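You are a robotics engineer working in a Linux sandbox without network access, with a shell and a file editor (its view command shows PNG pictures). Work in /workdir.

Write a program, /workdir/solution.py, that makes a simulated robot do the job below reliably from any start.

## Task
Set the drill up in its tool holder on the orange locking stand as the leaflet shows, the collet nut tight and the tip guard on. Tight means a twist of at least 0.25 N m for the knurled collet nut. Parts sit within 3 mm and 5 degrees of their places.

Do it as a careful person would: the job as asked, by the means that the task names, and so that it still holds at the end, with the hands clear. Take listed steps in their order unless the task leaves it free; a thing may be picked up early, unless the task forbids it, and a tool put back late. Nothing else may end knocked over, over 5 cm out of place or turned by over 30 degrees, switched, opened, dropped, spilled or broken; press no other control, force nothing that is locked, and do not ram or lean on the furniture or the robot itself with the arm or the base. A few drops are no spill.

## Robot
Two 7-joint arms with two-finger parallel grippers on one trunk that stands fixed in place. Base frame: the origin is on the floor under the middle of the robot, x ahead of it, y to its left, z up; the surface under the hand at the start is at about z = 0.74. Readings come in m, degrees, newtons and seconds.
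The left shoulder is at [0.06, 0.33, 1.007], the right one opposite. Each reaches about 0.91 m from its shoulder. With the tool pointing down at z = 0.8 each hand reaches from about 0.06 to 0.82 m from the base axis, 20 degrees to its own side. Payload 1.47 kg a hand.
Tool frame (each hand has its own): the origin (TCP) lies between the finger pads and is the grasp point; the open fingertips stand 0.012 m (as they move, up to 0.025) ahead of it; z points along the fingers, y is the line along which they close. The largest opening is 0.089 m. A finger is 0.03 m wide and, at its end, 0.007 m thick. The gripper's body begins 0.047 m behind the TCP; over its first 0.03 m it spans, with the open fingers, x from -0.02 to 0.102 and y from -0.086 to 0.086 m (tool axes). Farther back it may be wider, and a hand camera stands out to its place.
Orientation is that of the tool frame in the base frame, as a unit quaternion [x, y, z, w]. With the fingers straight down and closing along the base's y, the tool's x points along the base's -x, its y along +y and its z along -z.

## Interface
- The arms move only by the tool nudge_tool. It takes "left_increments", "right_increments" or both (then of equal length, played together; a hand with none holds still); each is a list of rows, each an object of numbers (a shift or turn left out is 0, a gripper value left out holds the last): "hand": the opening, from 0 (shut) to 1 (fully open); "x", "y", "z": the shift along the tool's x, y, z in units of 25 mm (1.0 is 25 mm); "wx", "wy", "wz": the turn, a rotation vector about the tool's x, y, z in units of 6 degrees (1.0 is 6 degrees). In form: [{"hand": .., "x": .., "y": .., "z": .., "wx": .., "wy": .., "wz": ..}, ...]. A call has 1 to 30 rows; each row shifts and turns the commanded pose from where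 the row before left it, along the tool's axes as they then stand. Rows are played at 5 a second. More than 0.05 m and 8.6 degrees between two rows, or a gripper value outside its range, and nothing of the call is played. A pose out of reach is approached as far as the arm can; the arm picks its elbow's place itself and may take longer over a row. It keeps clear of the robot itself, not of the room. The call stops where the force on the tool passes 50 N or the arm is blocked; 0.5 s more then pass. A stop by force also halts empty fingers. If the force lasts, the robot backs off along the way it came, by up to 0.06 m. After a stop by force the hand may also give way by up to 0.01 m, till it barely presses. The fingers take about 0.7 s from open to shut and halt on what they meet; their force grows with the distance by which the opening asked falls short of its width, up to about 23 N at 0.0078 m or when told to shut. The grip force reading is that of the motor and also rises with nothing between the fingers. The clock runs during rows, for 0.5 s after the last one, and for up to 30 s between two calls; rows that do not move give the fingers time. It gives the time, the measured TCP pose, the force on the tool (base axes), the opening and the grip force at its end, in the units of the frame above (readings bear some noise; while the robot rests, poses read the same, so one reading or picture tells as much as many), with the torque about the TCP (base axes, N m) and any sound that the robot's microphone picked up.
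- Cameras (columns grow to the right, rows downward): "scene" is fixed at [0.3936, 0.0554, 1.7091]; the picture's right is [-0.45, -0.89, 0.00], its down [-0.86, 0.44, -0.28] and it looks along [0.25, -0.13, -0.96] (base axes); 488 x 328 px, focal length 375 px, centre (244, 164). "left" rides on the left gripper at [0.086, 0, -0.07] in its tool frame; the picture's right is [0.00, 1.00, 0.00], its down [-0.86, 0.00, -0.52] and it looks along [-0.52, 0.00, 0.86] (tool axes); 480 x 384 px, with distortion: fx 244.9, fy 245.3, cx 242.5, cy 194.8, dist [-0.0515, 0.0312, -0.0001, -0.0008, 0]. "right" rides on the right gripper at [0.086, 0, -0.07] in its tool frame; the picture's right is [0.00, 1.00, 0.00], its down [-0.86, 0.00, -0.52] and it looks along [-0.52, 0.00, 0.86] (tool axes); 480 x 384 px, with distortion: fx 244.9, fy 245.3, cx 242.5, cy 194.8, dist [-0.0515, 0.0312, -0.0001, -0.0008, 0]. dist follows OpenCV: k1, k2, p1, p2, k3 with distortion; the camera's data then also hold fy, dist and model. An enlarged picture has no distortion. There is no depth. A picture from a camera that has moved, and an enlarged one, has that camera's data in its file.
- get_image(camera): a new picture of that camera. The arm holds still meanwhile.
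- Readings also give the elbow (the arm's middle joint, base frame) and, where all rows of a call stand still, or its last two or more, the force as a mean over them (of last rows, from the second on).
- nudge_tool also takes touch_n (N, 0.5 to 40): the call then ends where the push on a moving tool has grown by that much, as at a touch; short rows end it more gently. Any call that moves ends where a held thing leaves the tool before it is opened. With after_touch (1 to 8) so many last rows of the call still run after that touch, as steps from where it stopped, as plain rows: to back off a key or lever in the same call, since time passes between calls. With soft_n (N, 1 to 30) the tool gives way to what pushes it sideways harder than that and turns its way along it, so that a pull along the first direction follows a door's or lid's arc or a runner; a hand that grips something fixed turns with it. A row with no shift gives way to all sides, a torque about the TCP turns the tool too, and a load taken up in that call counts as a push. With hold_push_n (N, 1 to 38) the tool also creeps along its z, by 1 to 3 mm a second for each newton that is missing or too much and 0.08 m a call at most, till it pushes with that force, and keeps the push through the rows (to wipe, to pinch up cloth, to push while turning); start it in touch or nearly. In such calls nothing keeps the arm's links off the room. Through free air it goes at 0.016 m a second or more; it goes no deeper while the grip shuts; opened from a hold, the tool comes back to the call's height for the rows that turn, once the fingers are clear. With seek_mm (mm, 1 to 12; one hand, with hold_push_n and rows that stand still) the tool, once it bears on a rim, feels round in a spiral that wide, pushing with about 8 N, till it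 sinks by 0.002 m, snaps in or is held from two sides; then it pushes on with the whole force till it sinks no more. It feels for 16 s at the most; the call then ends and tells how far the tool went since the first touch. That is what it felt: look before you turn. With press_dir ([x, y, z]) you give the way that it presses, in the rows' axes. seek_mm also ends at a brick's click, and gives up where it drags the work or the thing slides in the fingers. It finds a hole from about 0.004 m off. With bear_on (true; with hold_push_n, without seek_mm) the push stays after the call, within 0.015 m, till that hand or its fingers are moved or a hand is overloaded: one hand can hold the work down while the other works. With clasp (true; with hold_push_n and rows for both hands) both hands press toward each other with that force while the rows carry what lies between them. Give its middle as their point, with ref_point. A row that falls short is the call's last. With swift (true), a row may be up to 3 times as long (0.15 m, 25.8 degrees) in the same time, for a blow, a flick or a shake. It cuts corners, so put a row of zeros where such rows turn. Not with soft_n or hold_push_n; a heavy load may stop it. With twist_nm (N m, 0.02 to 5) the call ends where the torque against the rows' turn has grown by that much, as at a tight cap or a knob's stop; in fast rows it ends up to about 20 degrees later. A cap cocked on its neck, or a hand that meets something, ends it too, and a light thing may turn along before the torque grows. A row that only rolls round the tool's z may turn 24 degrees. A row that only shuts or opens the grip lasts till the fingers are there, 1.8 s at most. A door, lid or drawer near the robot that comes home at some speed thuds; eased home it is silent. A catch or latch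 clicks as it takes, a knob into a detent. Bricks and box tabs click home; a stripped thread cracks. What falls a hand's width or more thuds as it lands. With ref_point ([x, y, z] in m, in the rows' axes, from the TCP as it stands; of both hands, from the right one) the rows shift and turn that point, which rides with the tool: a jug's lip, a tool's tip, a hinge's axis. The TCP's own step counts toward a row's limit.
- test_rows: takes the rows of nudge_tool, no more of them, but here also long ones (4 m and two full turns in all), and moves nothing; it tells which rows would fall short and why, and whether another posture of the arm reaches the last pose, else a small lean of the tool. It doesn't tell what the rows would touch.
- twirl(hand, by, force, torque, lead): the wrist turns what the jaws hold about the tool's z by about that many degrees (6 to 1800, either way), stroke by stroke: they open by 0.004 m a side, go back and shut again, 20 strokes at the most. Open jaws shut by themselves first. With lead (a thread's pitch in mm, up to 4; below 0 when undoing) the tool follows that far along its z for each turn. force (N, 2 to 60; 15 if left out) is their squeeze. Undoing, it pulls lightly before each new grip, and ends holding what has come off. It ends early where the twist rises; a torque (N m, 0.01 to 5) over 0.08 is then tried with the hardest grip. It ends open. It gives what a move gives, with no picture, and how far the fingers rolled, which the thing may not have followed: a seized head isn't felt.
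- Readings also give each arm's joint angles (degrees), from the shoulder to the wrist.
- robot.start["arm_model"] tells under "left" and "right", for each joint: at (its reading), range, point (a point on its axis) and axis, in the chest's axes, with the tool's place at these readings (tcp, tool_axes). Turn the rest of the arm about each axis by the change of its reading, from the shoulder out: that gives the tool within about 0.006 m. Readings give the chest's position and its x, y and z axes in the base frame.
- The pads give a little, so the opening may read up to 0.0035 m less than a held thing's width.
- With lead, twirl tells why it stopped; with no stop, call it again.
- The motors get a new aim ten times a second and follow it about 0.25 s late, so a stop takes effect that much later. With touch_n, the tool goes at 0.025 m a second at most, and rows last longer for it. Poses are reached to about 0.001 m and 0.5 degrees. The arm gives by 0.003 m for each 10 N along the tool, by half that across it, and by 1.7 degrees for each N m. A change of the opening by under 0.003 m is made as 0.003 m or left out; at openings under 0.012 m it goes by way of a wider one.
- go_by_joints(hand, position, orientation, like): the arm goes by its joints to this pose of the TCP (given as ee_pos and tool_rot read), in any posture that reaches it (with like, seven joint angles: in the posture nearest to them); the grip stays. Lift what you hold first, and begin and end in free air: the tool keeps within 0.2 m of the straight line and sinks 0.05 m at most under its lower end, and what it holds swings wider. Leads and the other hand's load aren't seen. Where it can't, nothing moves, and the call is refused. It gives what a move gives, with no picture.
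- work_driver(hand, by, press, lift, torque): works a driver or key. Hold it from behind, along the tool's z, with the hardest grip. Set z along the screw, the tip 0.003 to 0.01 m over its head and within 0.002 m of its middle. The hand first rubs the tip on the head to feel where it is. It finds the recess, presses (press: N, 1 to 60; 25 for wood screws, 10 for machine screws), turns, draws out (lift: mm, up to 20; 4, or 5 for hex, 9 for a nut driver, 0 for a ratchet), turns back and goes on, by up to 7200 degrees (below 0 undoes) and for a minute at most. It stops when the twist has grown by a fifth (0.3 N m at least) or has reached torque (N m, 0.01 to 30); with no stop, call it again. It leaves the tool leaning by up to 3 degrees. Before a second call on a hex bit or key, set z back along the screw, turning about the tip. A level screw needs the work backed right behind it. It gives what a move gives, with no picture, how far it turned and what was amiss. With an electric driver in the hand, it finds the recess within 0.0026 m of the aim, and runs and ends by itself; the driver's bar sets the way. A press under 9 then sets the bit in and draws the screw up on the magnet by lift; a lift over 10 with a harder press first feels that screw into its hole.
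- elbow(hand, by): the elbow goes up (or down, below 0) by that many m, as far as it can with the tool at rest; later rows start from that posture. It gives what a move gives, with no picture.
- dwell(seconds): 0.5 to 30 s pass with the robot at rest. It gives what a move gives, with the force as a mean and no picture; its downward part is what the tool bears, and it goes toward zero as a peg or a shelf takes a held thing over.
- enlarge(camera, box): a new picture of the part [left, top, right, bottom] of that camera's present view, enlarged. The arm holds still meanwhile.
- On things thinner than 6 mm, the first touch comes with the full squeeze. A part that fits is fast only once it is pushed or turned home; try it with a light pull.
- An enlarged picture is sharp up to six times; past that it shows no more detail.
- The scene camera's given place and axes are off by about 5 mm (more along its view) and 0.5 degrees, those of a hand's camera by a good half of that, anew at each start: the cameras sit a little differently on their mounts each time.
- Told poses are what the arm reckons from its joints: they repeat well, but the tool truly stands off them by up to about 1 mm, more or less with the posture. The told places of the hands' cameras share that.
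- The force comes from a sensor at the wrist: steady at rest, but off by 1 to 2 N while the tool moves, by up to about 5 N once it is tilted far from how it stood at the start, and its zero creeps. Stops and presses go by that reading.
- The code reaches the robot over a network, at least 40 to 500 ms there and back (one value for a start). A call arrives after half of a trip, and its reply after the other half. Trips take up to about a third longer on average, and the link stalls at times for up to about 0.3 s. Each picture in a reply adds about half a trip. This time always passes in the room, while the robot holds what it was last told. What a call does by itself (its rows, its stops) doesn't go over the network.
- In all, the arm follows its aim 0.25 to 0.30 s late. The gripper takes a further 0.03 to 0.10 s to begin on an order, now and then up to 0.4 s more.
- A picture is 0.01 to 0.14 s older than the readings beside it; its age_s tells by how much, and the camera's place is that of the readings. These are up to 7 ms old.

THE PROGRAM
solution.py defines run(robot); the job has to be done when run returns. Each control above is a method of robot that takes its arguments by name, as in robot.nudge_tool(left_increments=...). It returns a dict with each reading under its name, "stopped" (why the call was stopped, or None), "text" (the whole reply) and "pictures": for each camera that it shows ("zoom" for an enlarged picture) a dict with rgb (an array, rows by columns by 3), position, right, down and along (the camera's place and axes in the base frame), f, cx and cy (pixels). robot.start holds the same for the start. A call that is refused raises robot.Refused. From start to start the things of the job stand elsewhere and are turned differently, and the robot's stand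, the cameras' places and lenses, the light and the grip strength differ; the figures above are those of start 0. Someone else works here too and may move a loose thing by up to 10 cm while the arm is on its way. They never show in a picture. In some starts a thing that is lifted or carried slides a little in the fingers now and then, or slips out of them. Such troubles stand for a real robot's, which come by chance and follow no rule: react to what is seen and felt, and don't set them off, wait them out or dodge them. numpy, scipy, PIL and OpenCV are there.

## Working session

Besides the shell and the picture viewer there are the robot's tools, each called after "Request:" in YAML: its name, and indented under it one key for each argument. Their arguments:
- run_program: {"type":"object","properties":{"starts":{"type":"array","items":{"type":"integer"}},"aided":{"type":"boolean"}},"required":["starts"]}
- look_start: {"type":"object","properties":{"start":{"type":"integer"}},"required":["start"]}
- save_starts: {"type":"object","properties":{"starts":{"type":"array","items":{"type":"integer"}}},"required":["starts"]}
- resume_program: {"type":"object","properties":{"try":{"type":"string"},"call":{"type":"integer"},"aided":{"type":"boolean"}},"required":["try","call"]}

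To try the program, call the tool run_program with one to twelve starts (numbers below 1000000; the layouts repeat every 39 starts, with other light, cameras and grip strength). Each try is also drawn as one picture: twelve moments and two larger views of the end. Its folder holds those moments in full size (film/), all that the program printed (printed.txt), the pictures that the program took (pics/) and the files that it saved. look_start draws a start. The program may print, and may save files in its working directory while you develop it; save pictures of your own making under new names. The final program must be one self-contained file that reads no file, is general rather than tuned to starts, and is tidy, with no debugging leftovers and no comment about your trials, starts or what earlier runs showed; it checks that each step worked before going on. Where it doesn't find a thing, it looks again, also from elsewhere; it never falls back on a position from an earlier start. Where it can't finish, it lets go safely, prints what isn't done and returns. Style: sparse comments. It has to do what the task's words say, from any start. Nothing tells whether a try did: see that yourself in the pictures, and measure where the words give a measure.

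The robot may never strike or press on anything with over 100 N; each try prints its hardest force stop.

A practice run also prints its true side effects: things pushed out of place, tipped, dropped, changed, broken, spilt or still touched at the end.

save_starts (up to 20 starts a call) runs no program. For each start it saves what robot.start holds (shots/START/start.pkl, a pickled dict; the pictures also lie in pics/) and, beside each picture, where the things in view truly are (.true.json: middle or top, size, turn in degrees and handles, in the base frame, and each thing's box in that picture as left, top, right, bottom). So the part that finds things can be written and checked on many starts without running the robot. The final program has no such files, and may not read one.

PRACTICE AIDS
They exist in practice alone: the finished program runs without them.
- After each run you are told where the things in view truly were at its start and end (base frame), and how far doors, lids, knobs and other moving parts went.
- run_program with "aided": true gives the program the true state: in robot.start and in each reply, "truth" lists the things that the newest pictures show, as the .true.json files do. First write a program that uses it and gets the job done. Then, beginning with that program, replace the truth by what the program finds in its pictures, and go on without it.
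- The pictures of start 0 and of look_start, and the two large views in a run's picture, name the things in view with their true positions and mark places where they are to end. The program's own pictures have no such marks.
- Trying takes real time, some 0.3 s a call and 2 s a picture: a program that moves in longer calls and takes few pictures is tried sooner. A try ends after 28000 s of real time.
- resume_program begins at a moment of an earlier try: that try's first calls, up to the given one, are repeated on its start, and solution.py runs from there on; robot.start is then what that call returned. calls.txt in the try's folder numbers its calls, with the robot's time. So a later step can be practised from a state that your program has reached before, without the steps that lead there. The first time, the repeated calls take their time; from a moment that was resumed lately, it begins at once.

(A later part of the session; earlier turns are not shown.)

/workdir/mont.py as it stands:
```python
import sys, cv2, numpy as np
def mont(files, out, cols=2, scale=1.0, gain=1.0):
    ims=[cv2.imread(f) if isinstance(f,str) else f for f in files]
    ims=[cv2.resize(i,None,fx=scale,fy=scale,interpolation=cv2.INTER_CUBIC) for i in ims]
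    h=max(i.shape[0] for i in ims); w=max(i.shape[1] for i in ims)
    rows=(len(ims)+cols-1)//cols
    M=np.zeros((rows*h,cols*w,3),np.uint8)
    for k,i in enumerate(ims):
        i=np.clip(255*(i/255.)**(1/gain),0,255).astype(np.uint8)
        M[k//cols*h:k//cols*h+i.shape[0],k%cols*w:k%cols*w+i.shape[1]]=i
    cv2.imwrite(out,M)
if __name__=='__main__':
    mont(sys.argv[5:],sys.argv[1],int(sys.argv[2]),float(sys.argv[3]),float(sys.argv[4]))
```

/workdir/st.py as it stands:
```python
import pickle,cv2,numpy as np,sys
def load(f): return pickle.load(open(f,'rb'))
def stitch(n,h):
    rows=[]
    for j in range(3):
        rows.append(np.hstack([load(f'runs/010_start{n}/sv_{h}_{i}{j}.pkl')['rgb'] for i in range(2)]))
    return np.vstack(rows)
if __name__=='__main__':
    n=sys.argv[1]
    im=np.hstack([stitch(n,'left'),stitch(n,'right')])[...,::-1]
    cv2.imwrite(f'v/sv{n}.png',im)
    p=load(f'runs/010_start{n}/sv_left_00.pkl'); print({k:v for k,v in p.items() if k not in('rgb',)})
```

View /workdir/v/sv_a.png

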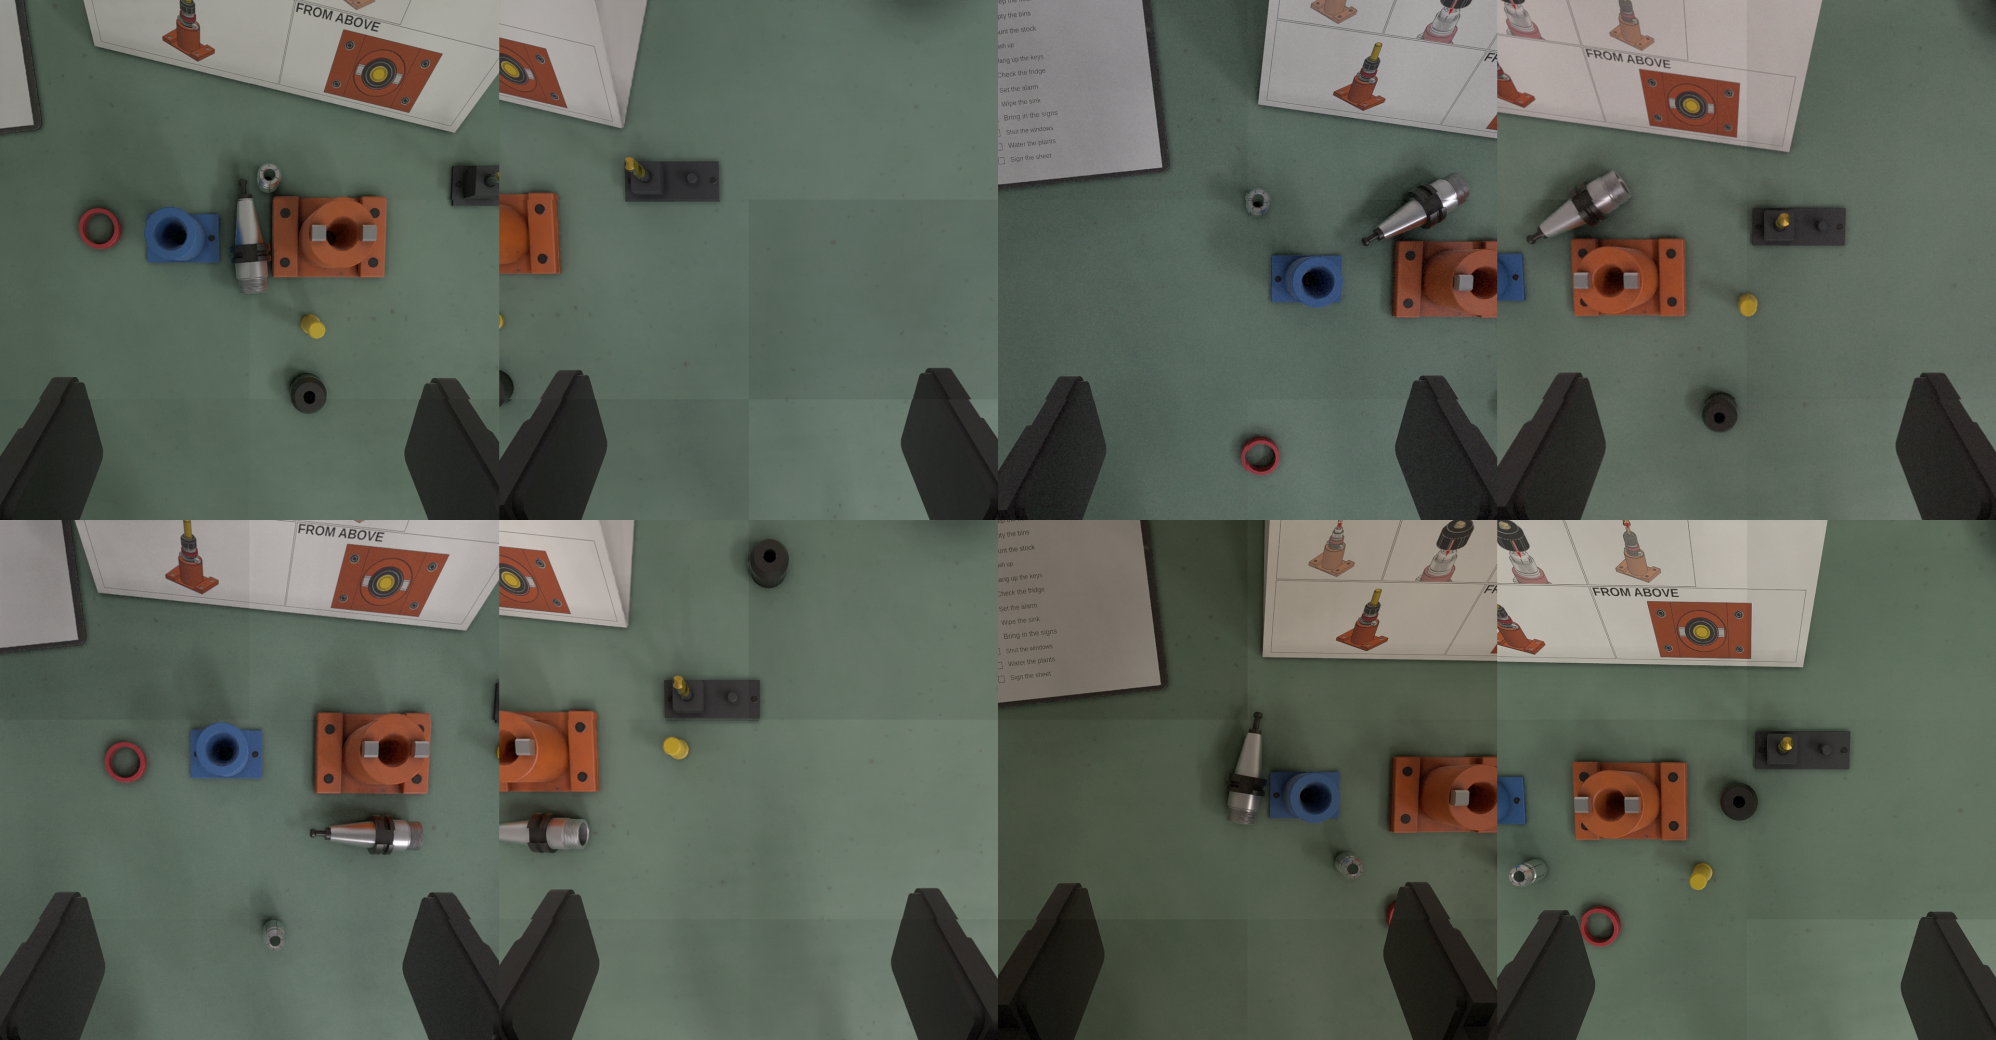

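View /workdir/v/sv_b.png

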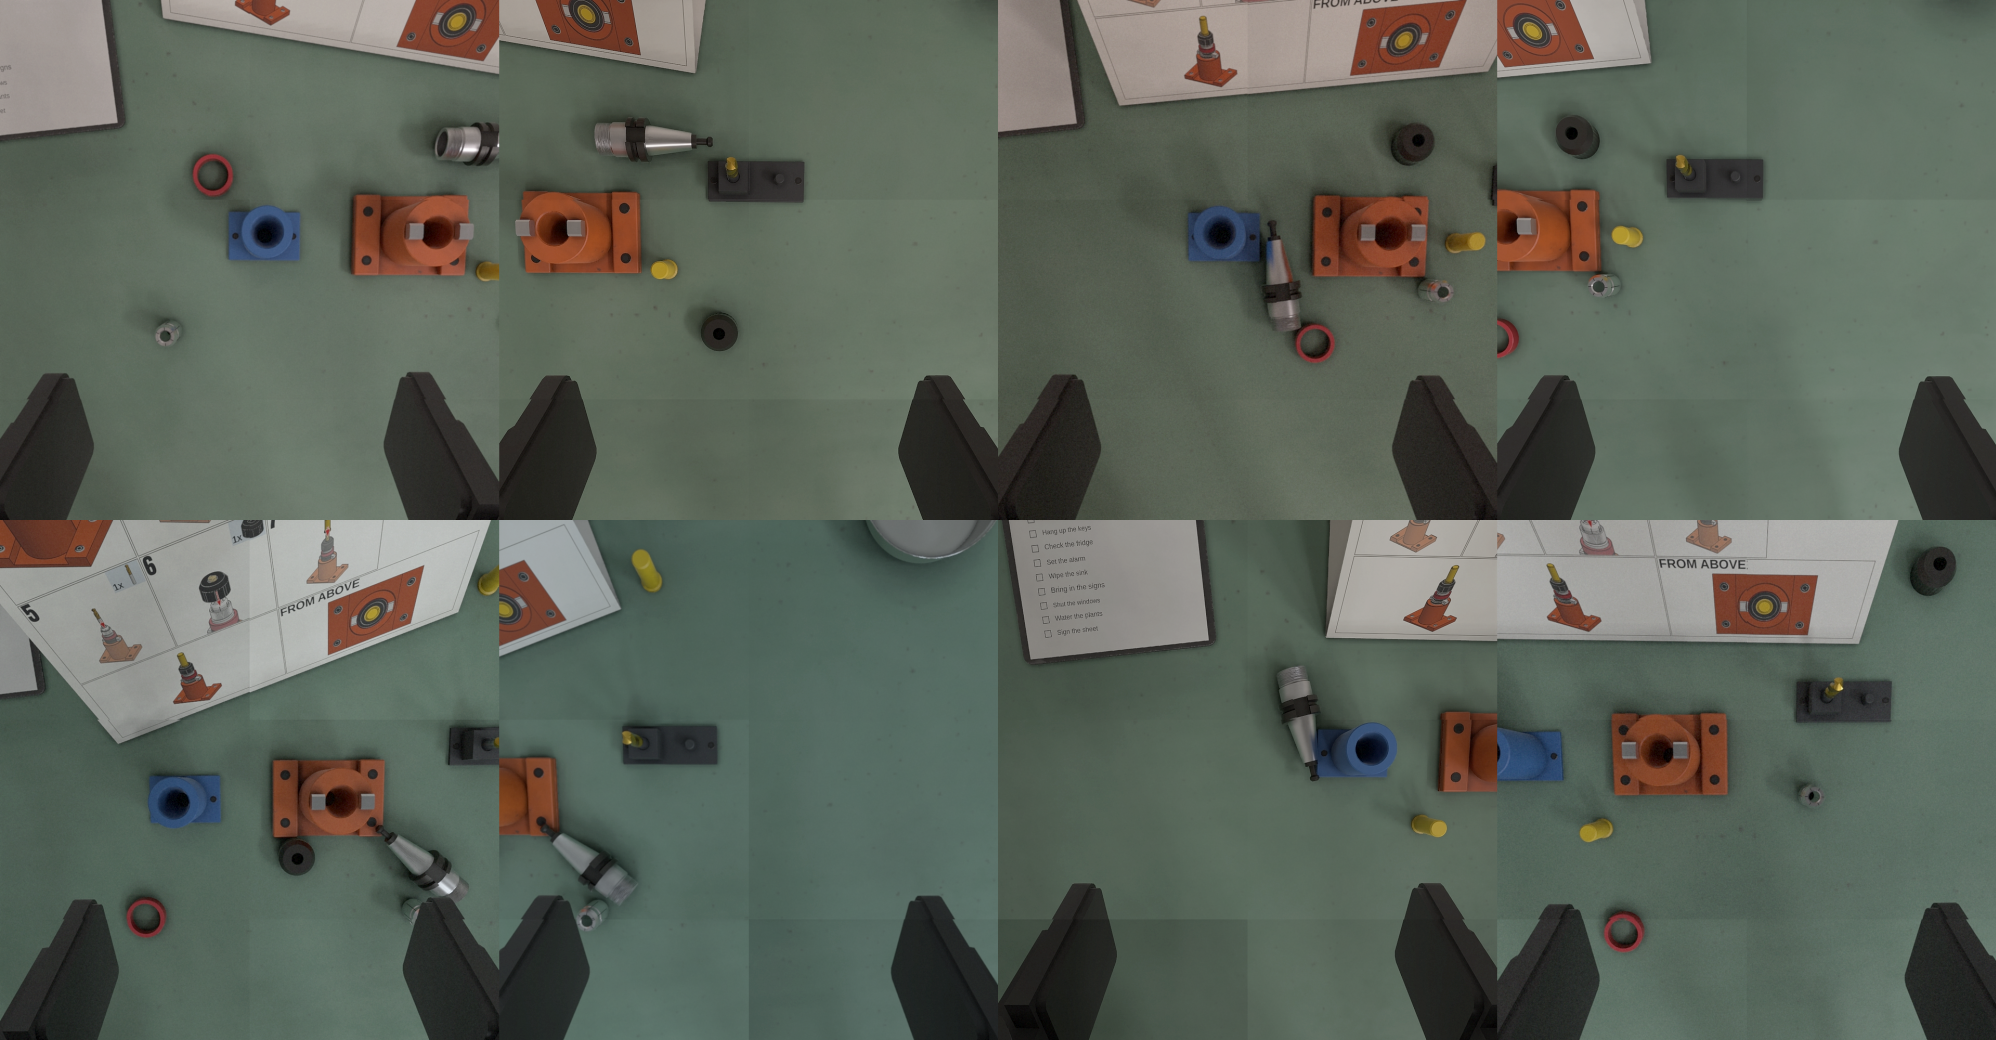

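```bash
cd /workdir
cat > fing.py <<'EOF'
import st,cv2,numpy as np
from scipy.spatial.transform import Rotation as Rot
from mont import mont
CP=np.array([86.2,0,-69.8])
def padview(n,h,sg,res=.1):
    out=None
    for i in range(2):
      for j in (1,2):
        p=st.load(f'runs/010_start{n}/sv_{h}_{i}{j}.pkl');s=p['state']
        R=Rot.from_quat(s[h+'_tool_rot']).as_matrix();C=R.T@np.c_[p['right'],p['down'],p['along']]
        x=np.arange(25,-25,-res)[None,:];z=np.arange(20,-45,-res)[:,None]
        P=np.stack(np.broadcast_arrays(x,sg*44.4,z),-1)-CP
        d=P@C;u=p['cx']+p['f']*d[...,0]/d[...,2]-.5;v=p['cy']+p['f']*d[...,1]/d[...,2]-.5
        im=cv2.remap(np.ascontiguousarray(p['rgb'][...,::-1]),u.astype('f'),v.astype('f'),cv2.INTER_CUBIC,borderMode=cv2.BORDER_REPLICATE)
        ok=(u>-2)&(u<482)&(v>-3)&(v<386)
        if out is None: out=np.zeros_like(im)
        out[ok]=im[ok]
    out=(255*np.clip(out/100.,0,1)**(1/1.5)).astype('u1')
    for k in range(-25,25,5): cv2.line(out,(int((25-k)/res),0),(int((25-k)/res),12),(0,255,255)); cv2.putText(out,str(k),(int((25-k)/res),24),0,.4,(0,255,255))
    for k in range(-45,20,5): cv2.line(out,(0,int((20-k)/res)),(12,int((20-k)/res)),(0,255,255)); cv2.putText(out,str(k),(14,int((20-k)/res)+4),0,.4,(0,255,255))
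    print(C.round(4).tolist(), R.T@(p['position']-s[h+'_ee_pos'])*1e3)
    return out
mont([padview(n,h,sg) for n in (0,1) for h in('left','right') for sg in(-1,1)],'v/pads.png',4)
EOF
python3 fing.py
```

```text
[[-0.0003, -0.8561, -0.5168], [1.0, -0.0001, -0.0005], [0.0003, -0.5168, 0.8561]] [ 86.75266124  -0.2        -70.0342471 ]
[[-0.0003, -0.8561, -0.5168], [1.0, -0.0001, -0.0005], [0.0003, -0.5168, 0.8561]] [ 86.75266124  -0.2        -70.0342471 ]
[[0.0013, -0.8551, -0.5183], [1.0, 0.0015, -0.0001], [0.0009, -0.5183, 0.8551]] [ 85.58627187   0.23687118 -70.13582508]
[[0.0013, -0.8551, -0.5183], [1.0, 0.0015, -0.0001], [0.0009, -0.5183, 0.8551]] [ 85.58627187   0.23687118 -70.13582508]
[[0.0006, -0.8567, -0.516], [1.0, 0.0004, 0.0005], [-0.0003, -0.516, 0.8567]] [ 85.9477358    0.53650135 -69.97305823]
[[0.0006, -0.8567, -0.516], [1.0, 0.0004, 0.0005], [-0.0003, -0.516, 0.8567]] [ 85.9477358    0.53650135 -69.97305823]
[[0.0025, -0.8561, -0.5166], [1.0, 0.0021, 0.0012], [0.0002, -0.5166, 0.8561]] [ 85.91041009  -1.1        -69.66018546]
[[0.0025, -0.8561, -0.5166], [1.0, 0.0021, 0.0012], [0.0002, -0.5166, 0.8561]] [ 85.91041009  -1.1        -69.66018546]
```

View /workdir/v/pads.png

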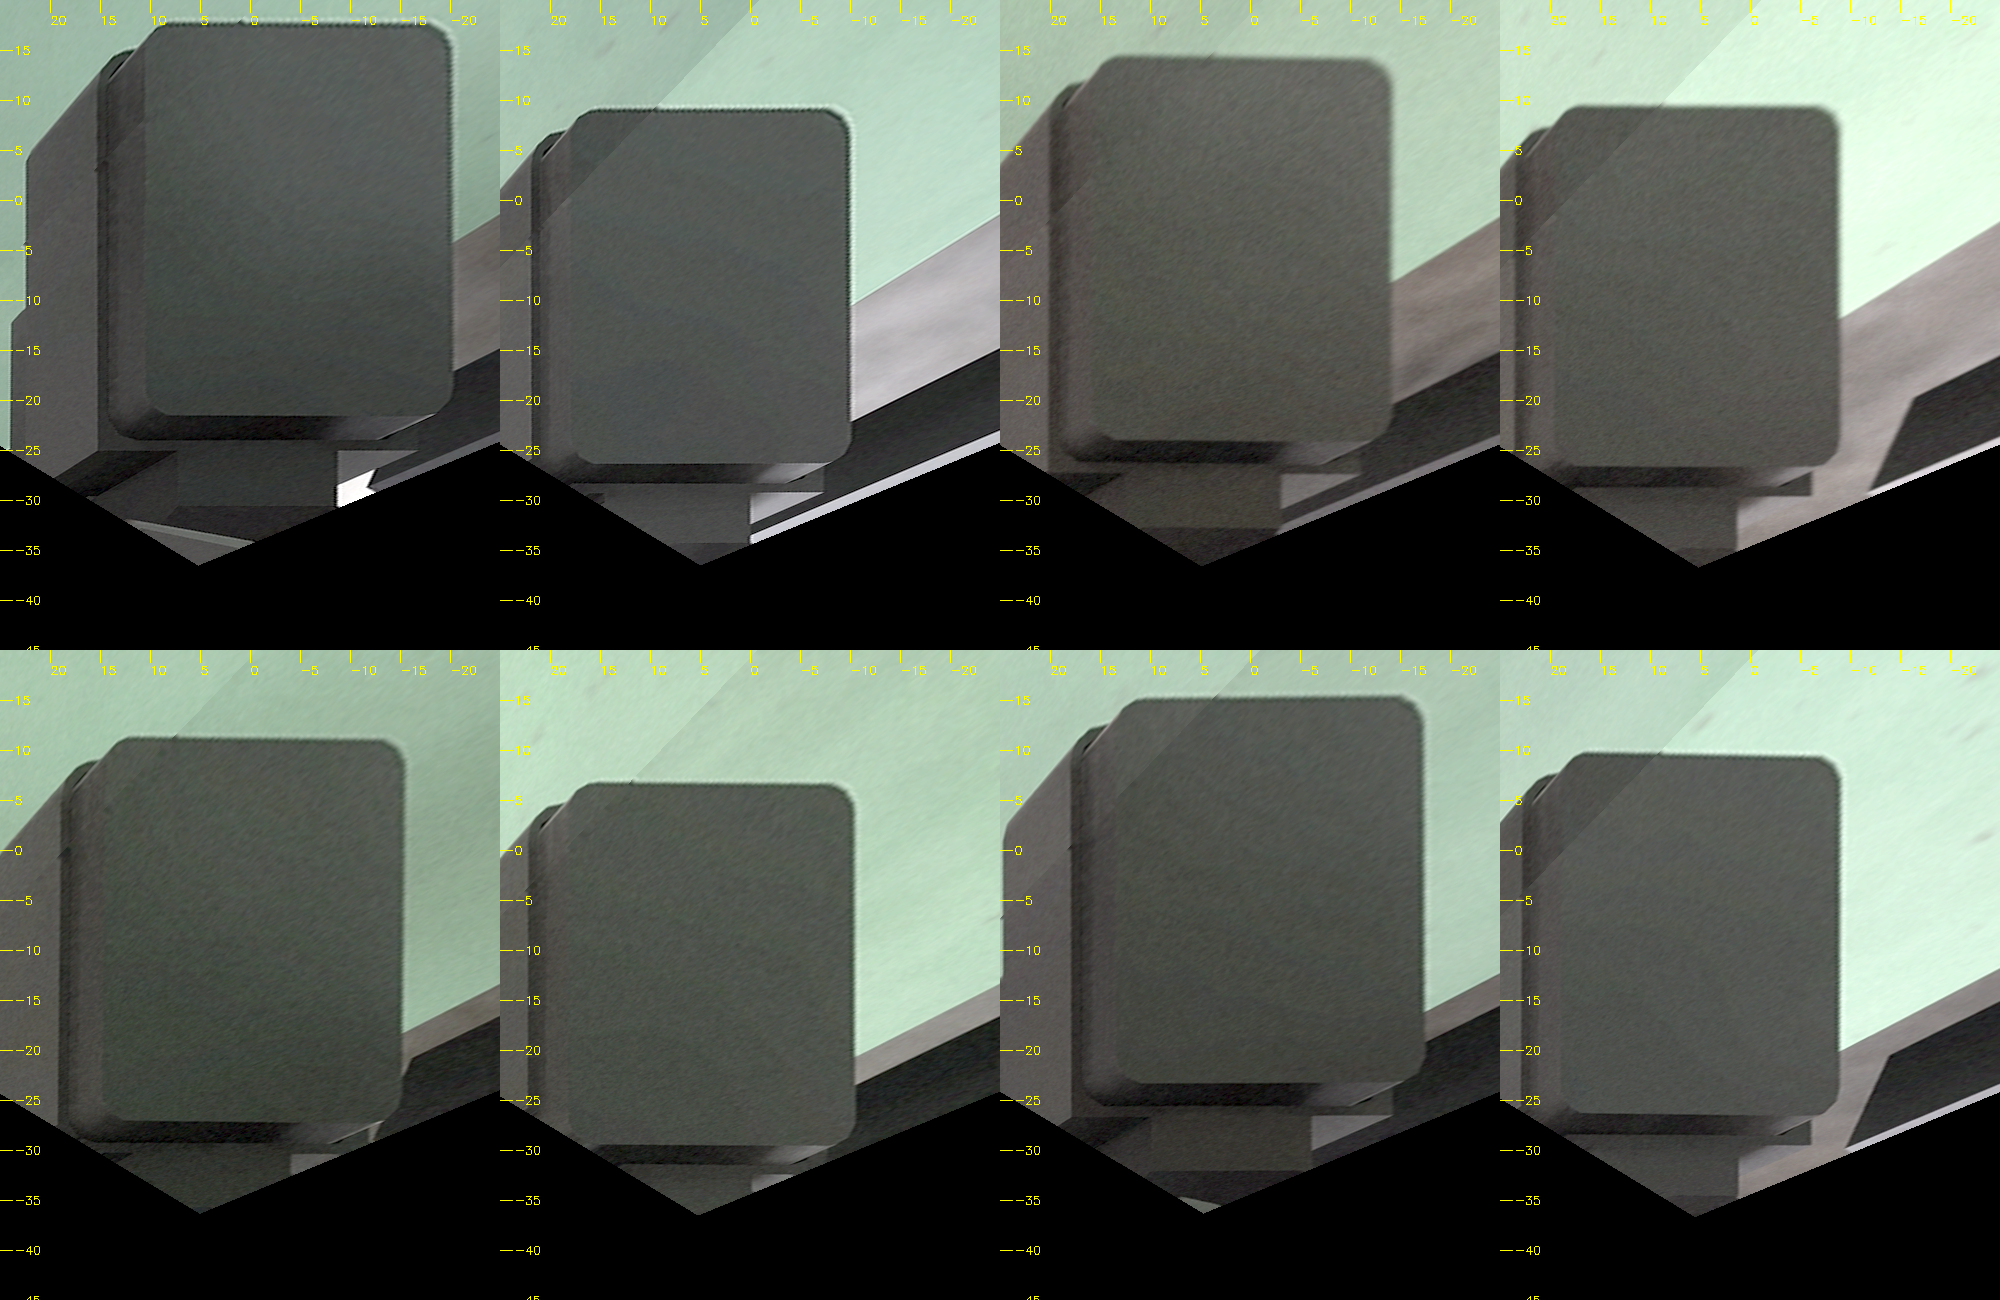

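```bash
mkdir -p /workdir/src && cd /workdir && cat > src/a_geometry.py <<'EOF'
"""Sets a drill up in its tool holder on the orange locking stand.

Lengths are in mm and angles in degrees; poses are 4x4 matrices in the base frame.
"""
import itertools
from dataclasses import dataclass, replace

import cv2
import numpy as np
from scipy import ndimage
from scipy.spatial.transform import Rotation

X, Y, Z = np.eye(3)
TABLE = 740.0
HANDS = ("left", "right")


# ---------------------------------------------------------------- geometry

def unit(v):
    return v / np.maximum(np.linalg.norm(v, axis=-1, keepdims=True), 1e-9)


def shift(offset):
    offset = np.asarray(offset, float)
    pose = np.tile(np.eye(4), offset.shape[:-1] + (1, 1))
    pose[..., :3, 3] = offset
    return pose


def turn(axis, degrees):
    vector = np.radians(np.asarray(degrees, float))[..., None] * axis
    pose = np.tile(np.eye(4), vector.shape[:-1] + (1, 1))
    pose[..., :3, :3] = Rotation.from_rotvec(vector.reshape(-1, 3)).as_matrix().reshape(vector.shape + (3,))
    return pose


def turn_about(point, axis, degrees):
    return shift(point) @ turn(axis, degrees) @ shift(-np.asarray(point))


def carry(pose, points):
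    moved = np.atleast_2d(points) @ np.swapaxes(pose[..., :3, :3], -1, -2) + pose[..., None, :3, 3]
    return moved[..., 0, :] if np.ndim(points) == 1 else moved


def angle(a, b):
    return np.degrees(np.arccos(np.clip(np.sum(unit(a) * unit(b), -1), -1, 1)))


def steps(low, high, step):
    return np.linspace(low, high, int(np.ceil(abs(high - low) / step)) + 1)


def middles(count):
    return (np.arange(count) + 0.5) / count


def lattice(*axes):
    return np.stack(np.meshgrid(*axes, indexing="ij"), -1).reshape(-1, len(axes))


inverse = np.linalg.inv


EOF
cat > src/b_shapes.py <<'EOF'
# ---------------------------------------------------------------- shapes

ANY, GREEN, ORANGE, RED, YELLOW, BLUE, DARK, STEEL, WHITE = range(9)


class Shape:
    """A solid of revolution about z with boxes added to it.

    profile: (r, z, colour of the face that begins there), anticlockwise.
    boxes: (low corner, high corner, colour). marks: polylines that show as edges.
    """
    CELL, MARGIN = 0.25, 60

    def __init__(self, profile=(), boxes=(), marks=()):
        self.profile = np.array(profile, float).reshape(-1, 3)
        self.boxes = [(np.minimum(a, b), np.maximum(a, b), colour) for a, b, colour in boxes]
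        self.faces = [(a[:2], b[:2], int(a[2])) for a, b in zip(self.profile, np.roll(self.profile, -1, 0))
                      if a[0] or b[0]]
        self.lines = [pair for mark in marks for pair in zip(np.array(mark, float), np.array(mark[1:], float))]
        corners = [(s * r, s * r, z) for r, z, _ in self.profile for s in (-1, 1)]
        for low, high, _ in self.boxes:
            box = lattice(*zip(low, high))
            corners += list(box)
            self.lines += [(a, b) for a, b in itertools.combinations(box, 2) if np.count_nonzero(a - b) == 1]
        corners += [end for line in self.lines for end in line]
        self.low, self.high = np.min(corners, 0), np.max(corners, 0)
        self.middle = (self.low + self.high) / 2
        self.radius = np.linalg.norm(self.high - self.middle)
        if self.faces:
            self._tabulate()

    def _tabulate(self):
        self.origin = np.array([0, self.profile[:, 1].min() - self.MARGIN])
        size = (self.profile[:, :2].max(0) + self.MARGIN - self.origin) / self.CELL
        solid = np.zeros(size[::-1].astype(int), np.uint8)
        cv2.fillPoly(solid, [np.round((self.profile[:, :2] - self.origin) / self.CELL).astype(np.int32)], 1)
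        inside, outside = (cv2.distanceTransform(m, cv2.DIST_L2, cv2.DIST_MASK_PRECISE) for m in (solid, 1 - solid))
        self.table = (outside - np.maximum(inside - 1, 0)) * self.CELL

    def distance(self, points):
        """Signed distance of points in the shape's own frame from its surface."""
        nearest = np.full(points.shape[:-1], 1e3)
        if self.faces:
            column = np.hypot(points[..., 0], points[..., 1]) / self.CELL + 0.5
            row = (points[..., 2] - self.origin[1]) / self.CELL + 0.5
            nearest = self.table[np.clip(row, 0, self.table.shape[0] - 1).astype(int),
                                 np.minimum(column, self.table.shape[1] - 1).astype(int)]
        for low, high, _ in self.boxes:
            beyond = np.abs(points - (low + high) / 2) - (high - low) / 2
            nearest = np.minimum(nearest, np.linalg.norm(np.maximum(beyond, 0), axis=-1)
                                 + np.minimum(beyond.max(-1), 0))
        return nearest

    def edges(self, eye, spacing):
        """Points and directions of the rims, outlines and box edges as seen from eye."""
        points, directions, lines = [], [], list(self.lines)
        for r, z, _ in self.profile[self.profile[:, 0] > 0]:
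            phi = 2 * np.pi * middles(int(2 * np.pi * r / spacing) + 4)
            ring = np.stack([np.cos(phi), np.sin(phi), 0 * phi], -1)
            points.append(r * ring + z * Z)
            directions.append(np.cross(Z, ring))
        for a, b, _ in self.faces:
            across, up = b[1] - a[1], a[0] - b[0]
            reach, offset = across * np.hypot(eye[0], eye[1]), across * a[0] + up * (a[1] - eye[2])
            if across > 0 and abs(offset) < reach:
                for phi in np.arctan2(eye[1], eye[0]) + np.arccos(offset / reach) * np.array([-1, 1]):
                    lines.append([np.array([r * np.cos(phi), r * np.sin(phi), z]) for r, z in (a, b)])
        for a, b in lines:
            along = middles(int(np.linalg.norm(b - a) / spacing) + 1)[:, None]
            points.append(a + along * (b - a))
            directions.append(unit(b - a) + 0 * along)
        points, directions = np.vstack(points), np.vstack(directions)
        bare = self.distance(points) > -0.6
        return points[bare], directions[bare]

    def skin(self, spacing):
        """Points, normals and colours spread over the surface."""
        patches = []
        for a, b, colour in self.faces:
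            across, up = unit(np.array([b[1] - a[1], a[0] - b[0]]))
            for r, z in a + middles(int(np.linalg.norm(b - a) / spacing + 0.7) or 1)[:, None] * (b - a):
                phi = 2 * np.pi * middles(int(2 * np.pi * r / spacing) + 2)
                ring = np.stack([np.cos(phi), np.sin(phi), 0 * phi], -1)
                patches.append((r * ring + z * Z, across * ring + up * Z, colour))
        for (low, high, colour), axis, side in itertools.product(self.boxes, range(3), (0, 1)):
            spans = [a + (b - a) * middles(int((b - a) / spacing) + 1) for a, b in zip(low, high)]
            spans[axis] = [(low, high)[side][axis]]
            patches.append((lattice(*spans), np.eye(3)[axis] * (2 * side - 1), colour))
        points = np.vstack([p for p, _, _ in patches])
        normals = np.vstack([n + 0 * p for p, n, _ in patches])
        colours = np.concatenate([np.full(len(p), c) for p, _, c in patches])
        bare = self.distance(points + normals) > 0.3
        return points[bare], normals[bare], colours[bare]


@dataclass
class Thing:
    shape: Shape
    pose: np.ndarray

    @property
    def middle(self):
        return carry(self.pose, self.shape.middle)

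    def distance(self, points):
        return self.shape.distance((points - self.pose[:3, 3]) @ self.pose[:3, :3])

    def moved(self, motion):
        return Thing(self.shape, motion @ self.pose)


def clearance(points, things, reach=60):
    """Distance of each point from the nearest of the things, up to about reach."""
    flat = points.reshape(-1, 3)
    nearest = np.full(len(flat), float(reach))
    for thing in things:
        corners = carry(thing.pose, lattice(*zip(thing.shape.low, thing.shape.high)))
        near = ((flat > corners.min(0) - reach) & (flat < corners.max(0) + reach)).all(1)
        nearest[near] = np.minimum(nearest[near], thing.distance(flat[near]))
    return nearest.reshape(points.shape[:-1])


def in_sight(points, eye, things):
    along = np.concatenate([np.geomspace(1, 40, 22), np.arange(45, 220, 5)])
    rays = eye - points
    lengths = np.linalg.norm(rays, axis=1, keepdims=True)
    probes = points[:, None] + unit(rays)[:, None] * np.minimum(along, lengths - 20)[..., None]
    return (clearance(probes, things, reach=1) > -0.4).all(1) & (points[:, 2] > TABLE - 5)


def mirrored(*boxes):
    flip = np.array([1, -1, 1])
    return [(np.array(a) * f, np.array(b) * f, colour) for a, b, colour in boxes for f in (1, flip)]


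STAND = Shape([(0, 4, ANY), (34, 4, ORANGE), (34, 77.5, ORANGE), (16.7, 77.5, ANY), (9, 25, ANY), (0, 25, ANY)],
              [((-45, -65, 0), (45, 65, 4), ORANGE)]
              + mirrored(((-45, 37, 4), (45, 65, 14), ORANGE), ((-8, 19, 77.5), (8, 34, 87), STEEL)))
OTHER_STAND = Shape([(0, 4, ANY), (26, 4, BLUE), (26, 78, BLUE), (16.7, 78, ANY), (9, 25, ANY), (0, 25, ANY)],
                    [((-27.5, -41, 0), (27.5, 41, 4), BLUE)])
RACK = Shape(boxes=[((-21, -80, 0), (21, 28, 4), DARK), ((-15, -15, 4), (15, 15, 28), DARK),
                    ((-5, -55, 4), (5, -45, 20), DARK)])
HOLDER = Shape([(0, -72.5, DARK), (5.5, -72.5, DARK), (5.5, -67, DARK), (3.5, -65, DARK), (3.5, -54, DARK),
                (7, -54, DARK), (7, -50.4, ANY), (8.8, -50.4, STEEL), (15.9, -2, ANY), (15.9, 0, DARK),
                (23, 0, DARK), (23, 8.5, DARK), (19, 11, DARK), (19, 12.5, DARK), (23, 15, DARK), (23, 20, DARK),
                (18, 20, STEEL), (18, 37, STEEL), (16, 37, STEEL), (16, 52.5, STEEL), (13.3, 52.5, ANY),
                (13.3, 24.5, ANY), (0, 24.5, ANY)])
RING = Shape([(18.3, 0, RED), (22.75, 0, RED), (22.75, 12, RED), (18.3, 12, RED)])
COLLET = Shape([(6, 0, STEEL), (10, 0, ANY), (13, 3, ANY), (13, 35, ANY), (10.5, 40, STEEL), (7.5, 40, ANY),
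                (6, 38.5, ANY)])
DRILL = Shape([(0, 0, ANY), (6, 0, ANY), (6, 45, YELLOW), (6, 81.5, YELLOW), (0, 85, ANY)])
NUT = Shape([(16.3, 0, DARK), (21.4, 0, DARK), (21.4, 18, DARK), (17, 26, DARK), (7, 26, DARK), (7, 22, DARK),
             (16.3, 22, DARK)])
GUARD = Shape([(7, 0, YELLOW), (11.5, 0, YELLOW), (11.5, 4, YELLOW), (9.5, 4, YELLOW), (9.5, 48, YELLOW),
               (0, 48, ANY), (0, 45, ANY), (7, 45, ANY)])


EOF
cat > src/c_vision.py <<'EOF'
# ---------------------------------------------------------------- vision

class View:
    """An undistorted picture with its camera's pose (x right, y down) and what of the robot it shows."""

    def __init__(self, picture, pose, blockers=(), cast=None):
        self.rgb = picture["rgb"].astype(np.float32)
        self.focal = picture["f"]
        self.centre = np.array([picture["cx"], picture["cy"]]) - 0.5
        self.size = np.array(self.rgb.shape[1::-1])
        self.pose, self.blockers, self.cast = pose, list(blockers), cast
        self.fields = {}

    @property
    def eye(self):
        return self.pose[:3, 3]

    def project(self, points):
        local = (points - self.eye) @ self.pose[:3, :3]
        return self.centre + self.focal * local[..., :2] / np.maximum(local[..., 2:], 1)

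    def holds(self, pixels):
        return ((pixels > 1) & (pixels < self.size - 2)).all(-1)

    def sample(self, image, pixels):
        index = np.clip(pixels + 0.5, 0, self.size - 1).astype(int)
        return image[index[..., 1], index[..., 0]]

    def field(self, blur):
        """Edge strength, 0 to 1, as a complex number with twice the angle of the edge's normal."""
        blur = max(1.0, round(2 * blur) / 2)
        if blur not in self.fields:
            dy, dx = np.gradient(cv2.GaussianBlur(self.rgb, (0, 0), blur), axis=(0, 1))
            energy = (dx * dx + dy * dy).sum(2)
            floor = 8 * np.percentile(energy[::4, ::4], 35) + 0.05 / blur ** 2
            scale = 1.5 / (energy + 2 * cv2.GaussianBlur(energy, (0, 0), 2.5 * blur) + floor)
            self.fields[blur] = (((dx + 1j * dy) ** 2).sum(2) * scale).astype(np.complex64)
        return self.fields[blur]


class Outline:
    """The edges of things that one view should show, and how motions of the things would shift them."""

    def __init__(self, things, view, others, motions):
        points, directions = [], []
        for thing in things:
            spacing = max(1.5, thing.shape.radius / 30)
            own = thing.shape.edges(carry(inverse(thing.pose), view.eye), spacing)
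            points.append(carry(thing.pose, own[0]))
            directions.append(own[1] @ thing.pose[:3, :3].T)
        points, directions = np.vstack(points), np.vstack(directions)
        seen = view.holds(view.project(points))
        seen[seen] = in_sight(points[seen], view.eye, [*things, *others, *view.blockers])
        self.view, self.points = view, points[seen]
        self.pixels = view.project(self.points)
        self.normals = unit(view.project(self.points + 0.1 * directions[seen]) - self.pixels) @ [[0, 1], [-1, 0]]
        self.phases = (self.normals @ [1, -1j]) ** 2
        self.scale = view.focal / np.linalg.norm(things[0].middle - view.eye)
        self.flow = np.stack([view.project(carry(m(0.1), self.points)) - self.pixels for m in motions]) / 0.1

    def response(self, offsets, blur):
        pixels = self.pixels + offsets
        return (self.view.sample(self.view.field(blur * self.scale), pixels) * self.phases).real


def slide(axis):
    return lambda amount: shift(axis * amount)


def swing(point, axis):
    return lambda amount: turn_about(point, axis, amount)


def combine(motions, amounts):
    return np.linalg.multi_dot([np.eye(4)] + [motion(amount) for motion, amount in zip(motions, amounts)])


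def fit_edges(things, views, motions, spans, others=(), sigmas=None):
    """The motion of the things that lays their edges best on the views, and the share of edges then matched."""
    spans = np.array(spans, float)
    sigmas = 2 * np.maximum(spans, 1) if sigmas is None else np.array(sigmas, float)
    amounts = np.zeros(len(motions))

    def outlines():
        placed = [thing.moved(combine(motions, amounts)) for thing in things]
        return [o for o in (Outline(placed, view, others, motions) for view in views) if len(o.points) > 5]

    found = outlines()
    if not found:
        return np.eye(4), 0.0
    speeds = np.sqrt(np.mean(np.hstack([np.sum(o.flow * o.normals, -1) / o.scale for o in found]) ** 2, 1))
    step = max(0.6, (np.prod(np.maximum(2 * spans * speeds, 1)) / 4000) ** (1 / max(1, np.count_nonzero(spans))))
    tries = lattice(*[steps(-s, s, step / max(v, 1e-3)) if s * v > step / 2 else [0] for s, v in zip(spans, speeds)])
    scores = sum(np.concatenate([o.response(np.tensordot(chunk, o.flow, 1), step).sum(1)
                                 for chunk in np.array_split(tries, 1 + len(tries) // 500)]) for o in found)
    scores = scores / sum(len(o.points) for o in found) - 0.01 * np.sum((tries / sigmas) ** 2, 1)
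    amounts = tries[np.argmax(scores)]

    offsets = steps(-3, 3, 0.1)[:, None]
    for window in (1.2 * step, 0.5):
        found = outlines()
        if not found:
            return np.eye(4), 0.0
        slopes = np.hstack([np.sum(o.flow * o.normals, -1) / o.scale for o in found]).T
        strength = np.hstack([o.response(offsets[..., None] * o.normals * o.scale, window / 2) for o in found])
        change = np.zeros(len(motions))
        for _ in range(12):
            pull = np.maximum(strength, 0) ** 3 * np.exp(-0.5 * ((offsets - slopes @ change) / window) ** 2)
            weights = pull.sum(0) / (pull.sum(0) + 1)
            targets = (pull * offsets).sum(0) / (pull.sum(0) + 1e-9)
            change = np.linalg.solve(slopes.T * weights @ slopes + np.diag(sigmas ** -2),
                                     slopes.T @ (weights * targets) - amounts / sigmas ** 2)
        amounts = amounts + change
    near = np.abs(offsets - slopes @ change) < 0.35
    return combine(motions, amounts), float(np.mean(np.where(near, strength, -1).max(0).clip(-0.3, 1)))


EOF
cat > build.py <<'EOF'
import glob,sys
src=''.join(open(f).read() for f in sorted(glob.glob('/workdir/src/[a-y]_*.py')))
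open('/workdir/sol.py','w').write(src.rstrip()+'\n')
if len(sys.argv)>1:
    open('/workdir/solution.py','w').write(src.rstrip()+'\n'+''.join('\n\n'+open(f).read() for f in sys.argv[1:] if f!='final'))
EOF
python3 build.py
cat > t_pad.py <<'EOF'
from sol import *
import st,sys
np.set_printoptions(precision=2,suppress=True,linewidth=170)
CP=np.array([86.2,0,-69.8])
def tip(w): return -30+np.sqrt(55**2-(w/2-9)**2)
def tool(s,h):
    T=shift(np.array(s[h+'_ee_pos'])*1e3);T[:3,:3]=Rotation.from_quat(s[h+'_tool_rot']).as_matrix();return T
def mkview(p,h,cp=CP,blockers=()):
    T=tool(p['state'],h);C=shift(carry(T,cp));C[:3,:3]=Rotation.from_matrix(np.c_[p['right'],p['down'],p['along']]).as_matrix()
    return View(p,C,blockers),T
def pads(w,a=14.5,L=37.5,r=3.5):
    t=tip(w);ph=np.radians(np.arange(0,91,30))
    q=np.c_[a-r+r*np.cos(ph),L/2-r+r*np.sin(ph)]
    o=np.vstack([q,q[::-1]*[-1,1],-q,q[::-1]*[1,-1],q[:1]])
    return Shape(marks=[[(x,s*w/2,t-L/2+z) for x,z in o] for s in(-1,1)])
def draw(view,things,others=(),scale=2,gamma=1.5):
    im=cv2.resize((255*(view.rgb[...,::-1]/255)**(1/gamma)).astype('u1'),None,fx=scale,fy=scale,interpolation=cv2.INTER_CUBIC)
    o=Outline(things,view,others,[slide(X)])
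    for u,v in (o.pixels+.5)*scale-.5: cv2.circle(im,(int(round(u)),int(round(v))),1,(0,255,255),-1)
    return im
if __name__=='__main__':
  out=[]
  for n in (0,1,2,3,4,5,6,7,9,10,11,12):
    for h in HANDS:
        vs=[mkview(st.load(f'runs/010_start{n}/sv_{h}_{i}{j}.pkl'),h) for i in range(2) for j in(1,2)]
        T=vs[0][1];vs=[v for v,_ in vs]
        c=carry(T,[0,0,0.])
        mo=[slide(T[:3,i]) for i in range(3)]+[swing(c,vs[0].pose[:3,2])]
        res=[]
        th=Thing(pads(88.8),T)
        M,q=fit_edges([th],vs,mo,[9,9,9,0],sigmas=[9,9,9,1])
        D=inverse(T)@M@T
        for k,vals in (('a',np.arange(13.6,15.5,.2)),('L',np.arange(36.4,38.8,.3)),('r',np.arange(2,5.1,.5))):
            qs=[fit_edges([Thing(pads(88.8,**{k:v}),M@T)],vs,mo,[0,0,0,0],sigmas=[9,9,9,1])[1] for v in vals]
            res.append(vals[np.argmax(qs)])
        print(n,h,D[:3,3],Rotation.from_matrix(D[:3,:3]).as_rotvec(degrees=True),'%.2f'%q,np.array(res));out.append(np.r_[D[:3,3],res])
  print(np.mean(out,0),np.std(out,0),np.median(out,0))
EOF
time python3 t_pad.py
```

```text
0 left [-0.2   2.27  1.31] [-0.04 -0.    0.07] 0.75 [14.8 37.6  3. ]
0 right [ 3.13  1.27 -0.03] [-0.08 -0.    0.14] 0.69 [14.6 37.   2.5]
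1 left [ 1.85  1.19 -2.96] [-0.1   0.    0.17] 0.70 [14.8 37.   2.5]
1 right [1.63 1.65 0.47] [ 0.19 -0.   -0.32] 0.72 [14.6 37.6  3. ]
2 left [-1.42  0.88  1.02] [ 0.01 -0.   -0.02] 0.66 [14.4 37.9  3. ]
2 right [-0.25  1.25  1.37] [-0.01  0.    0.02] 0.67 [14.6 37.   3. ]
3 left [ 1.88  1.2  -1.02] [-0.04  0.    0.07] 0.67 [14.6 37.9  3. ]
3 right [ 0.97 -0.85  0.98] [ 0.12 -0.   -0.19] 0.71 [14.6 37.3  3. ]
4 left [-1.2  -1.38  6.4 ] [ 0.08  0.   -0.14] 0.68 [14.6 37.6  3. ]
4 right [ 0.13  0.5  -5.83] [-0.12  0.    0.19] 0.67 [15.4 37.3  2.5]
5 left [-0.41 -3.51  1.16] [ 0.02  0.   -0.04] 0.68 [14.8 37.9  3. ]
5 right [ 2.22 -0.28 -3.06] [ 0.03 -0.   -0.05] 0.72 [14.6 37.6  3. ]
6 left [-0.52 -0.37  0.5 ] [-0.07  0.    0.12] 0.63 [14.6 37.3  2.5]
6 right [ 2.88 -0.22 -3.21] [-0.06 -0.    0.1 ] 0.73 [14.8 37.6  3. ]
7 left [-3.48  3.4   2.19] [ 0.18  0.   -0.3 ] 0.67 [14.6 37.6  2.5]
7 right [ 2.11 -2.49 -2.77] [ 0.01 -0.   -0.02] 0.70 [14.4 37.3  3. ]
9 left [-1.36  2.59  6.71] [-0.02  0.    0.04] 0.75 [14.8 37.9  3. ]
9 right [ 1.46  1.66 -4.88] [ 0.14 -0.   -0.24] 0.65 [14.6 37.6  3. ]
10 left [0.95 0.78 0.45] [ 0.14 -0.   -0.22] 0.69 [14.6 37.3  3. ]
10 right [-2.46 -3.43  1.4 ] [ 0.03 -0.   -0.05] 0.67 [14.6 37.6  3. ]
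11 left [-0.57  0.33 -0.51] [ 0.07 -0.   -0.12] 0.68 [14.6 37.   3. ]
11 right [ 1.22 -1.07 -3.23] [ 0.01 -0.   -0.01] 0.69 [14.8 37.   2.5]
12 left [-2.52  2.44  0.26] [-0.2  -0.    0.33] 0.72 [14.8 37.9  3. ]
12 right [-2.12 -0.    1.5 ] [ 0.12  0.   -0.19] 0.66 [14.6 37.6  2.5]
[ 0.16  0.33 -0.07 14.68 37.47  2.85] [1.79 1.76 2.95 0.19 0.31 0.23] [-0.03  0.64  0.46 14.6  37.6   3.  ]
real	0m33.398s
user	0m32.863s
sys	0m0.476s
```

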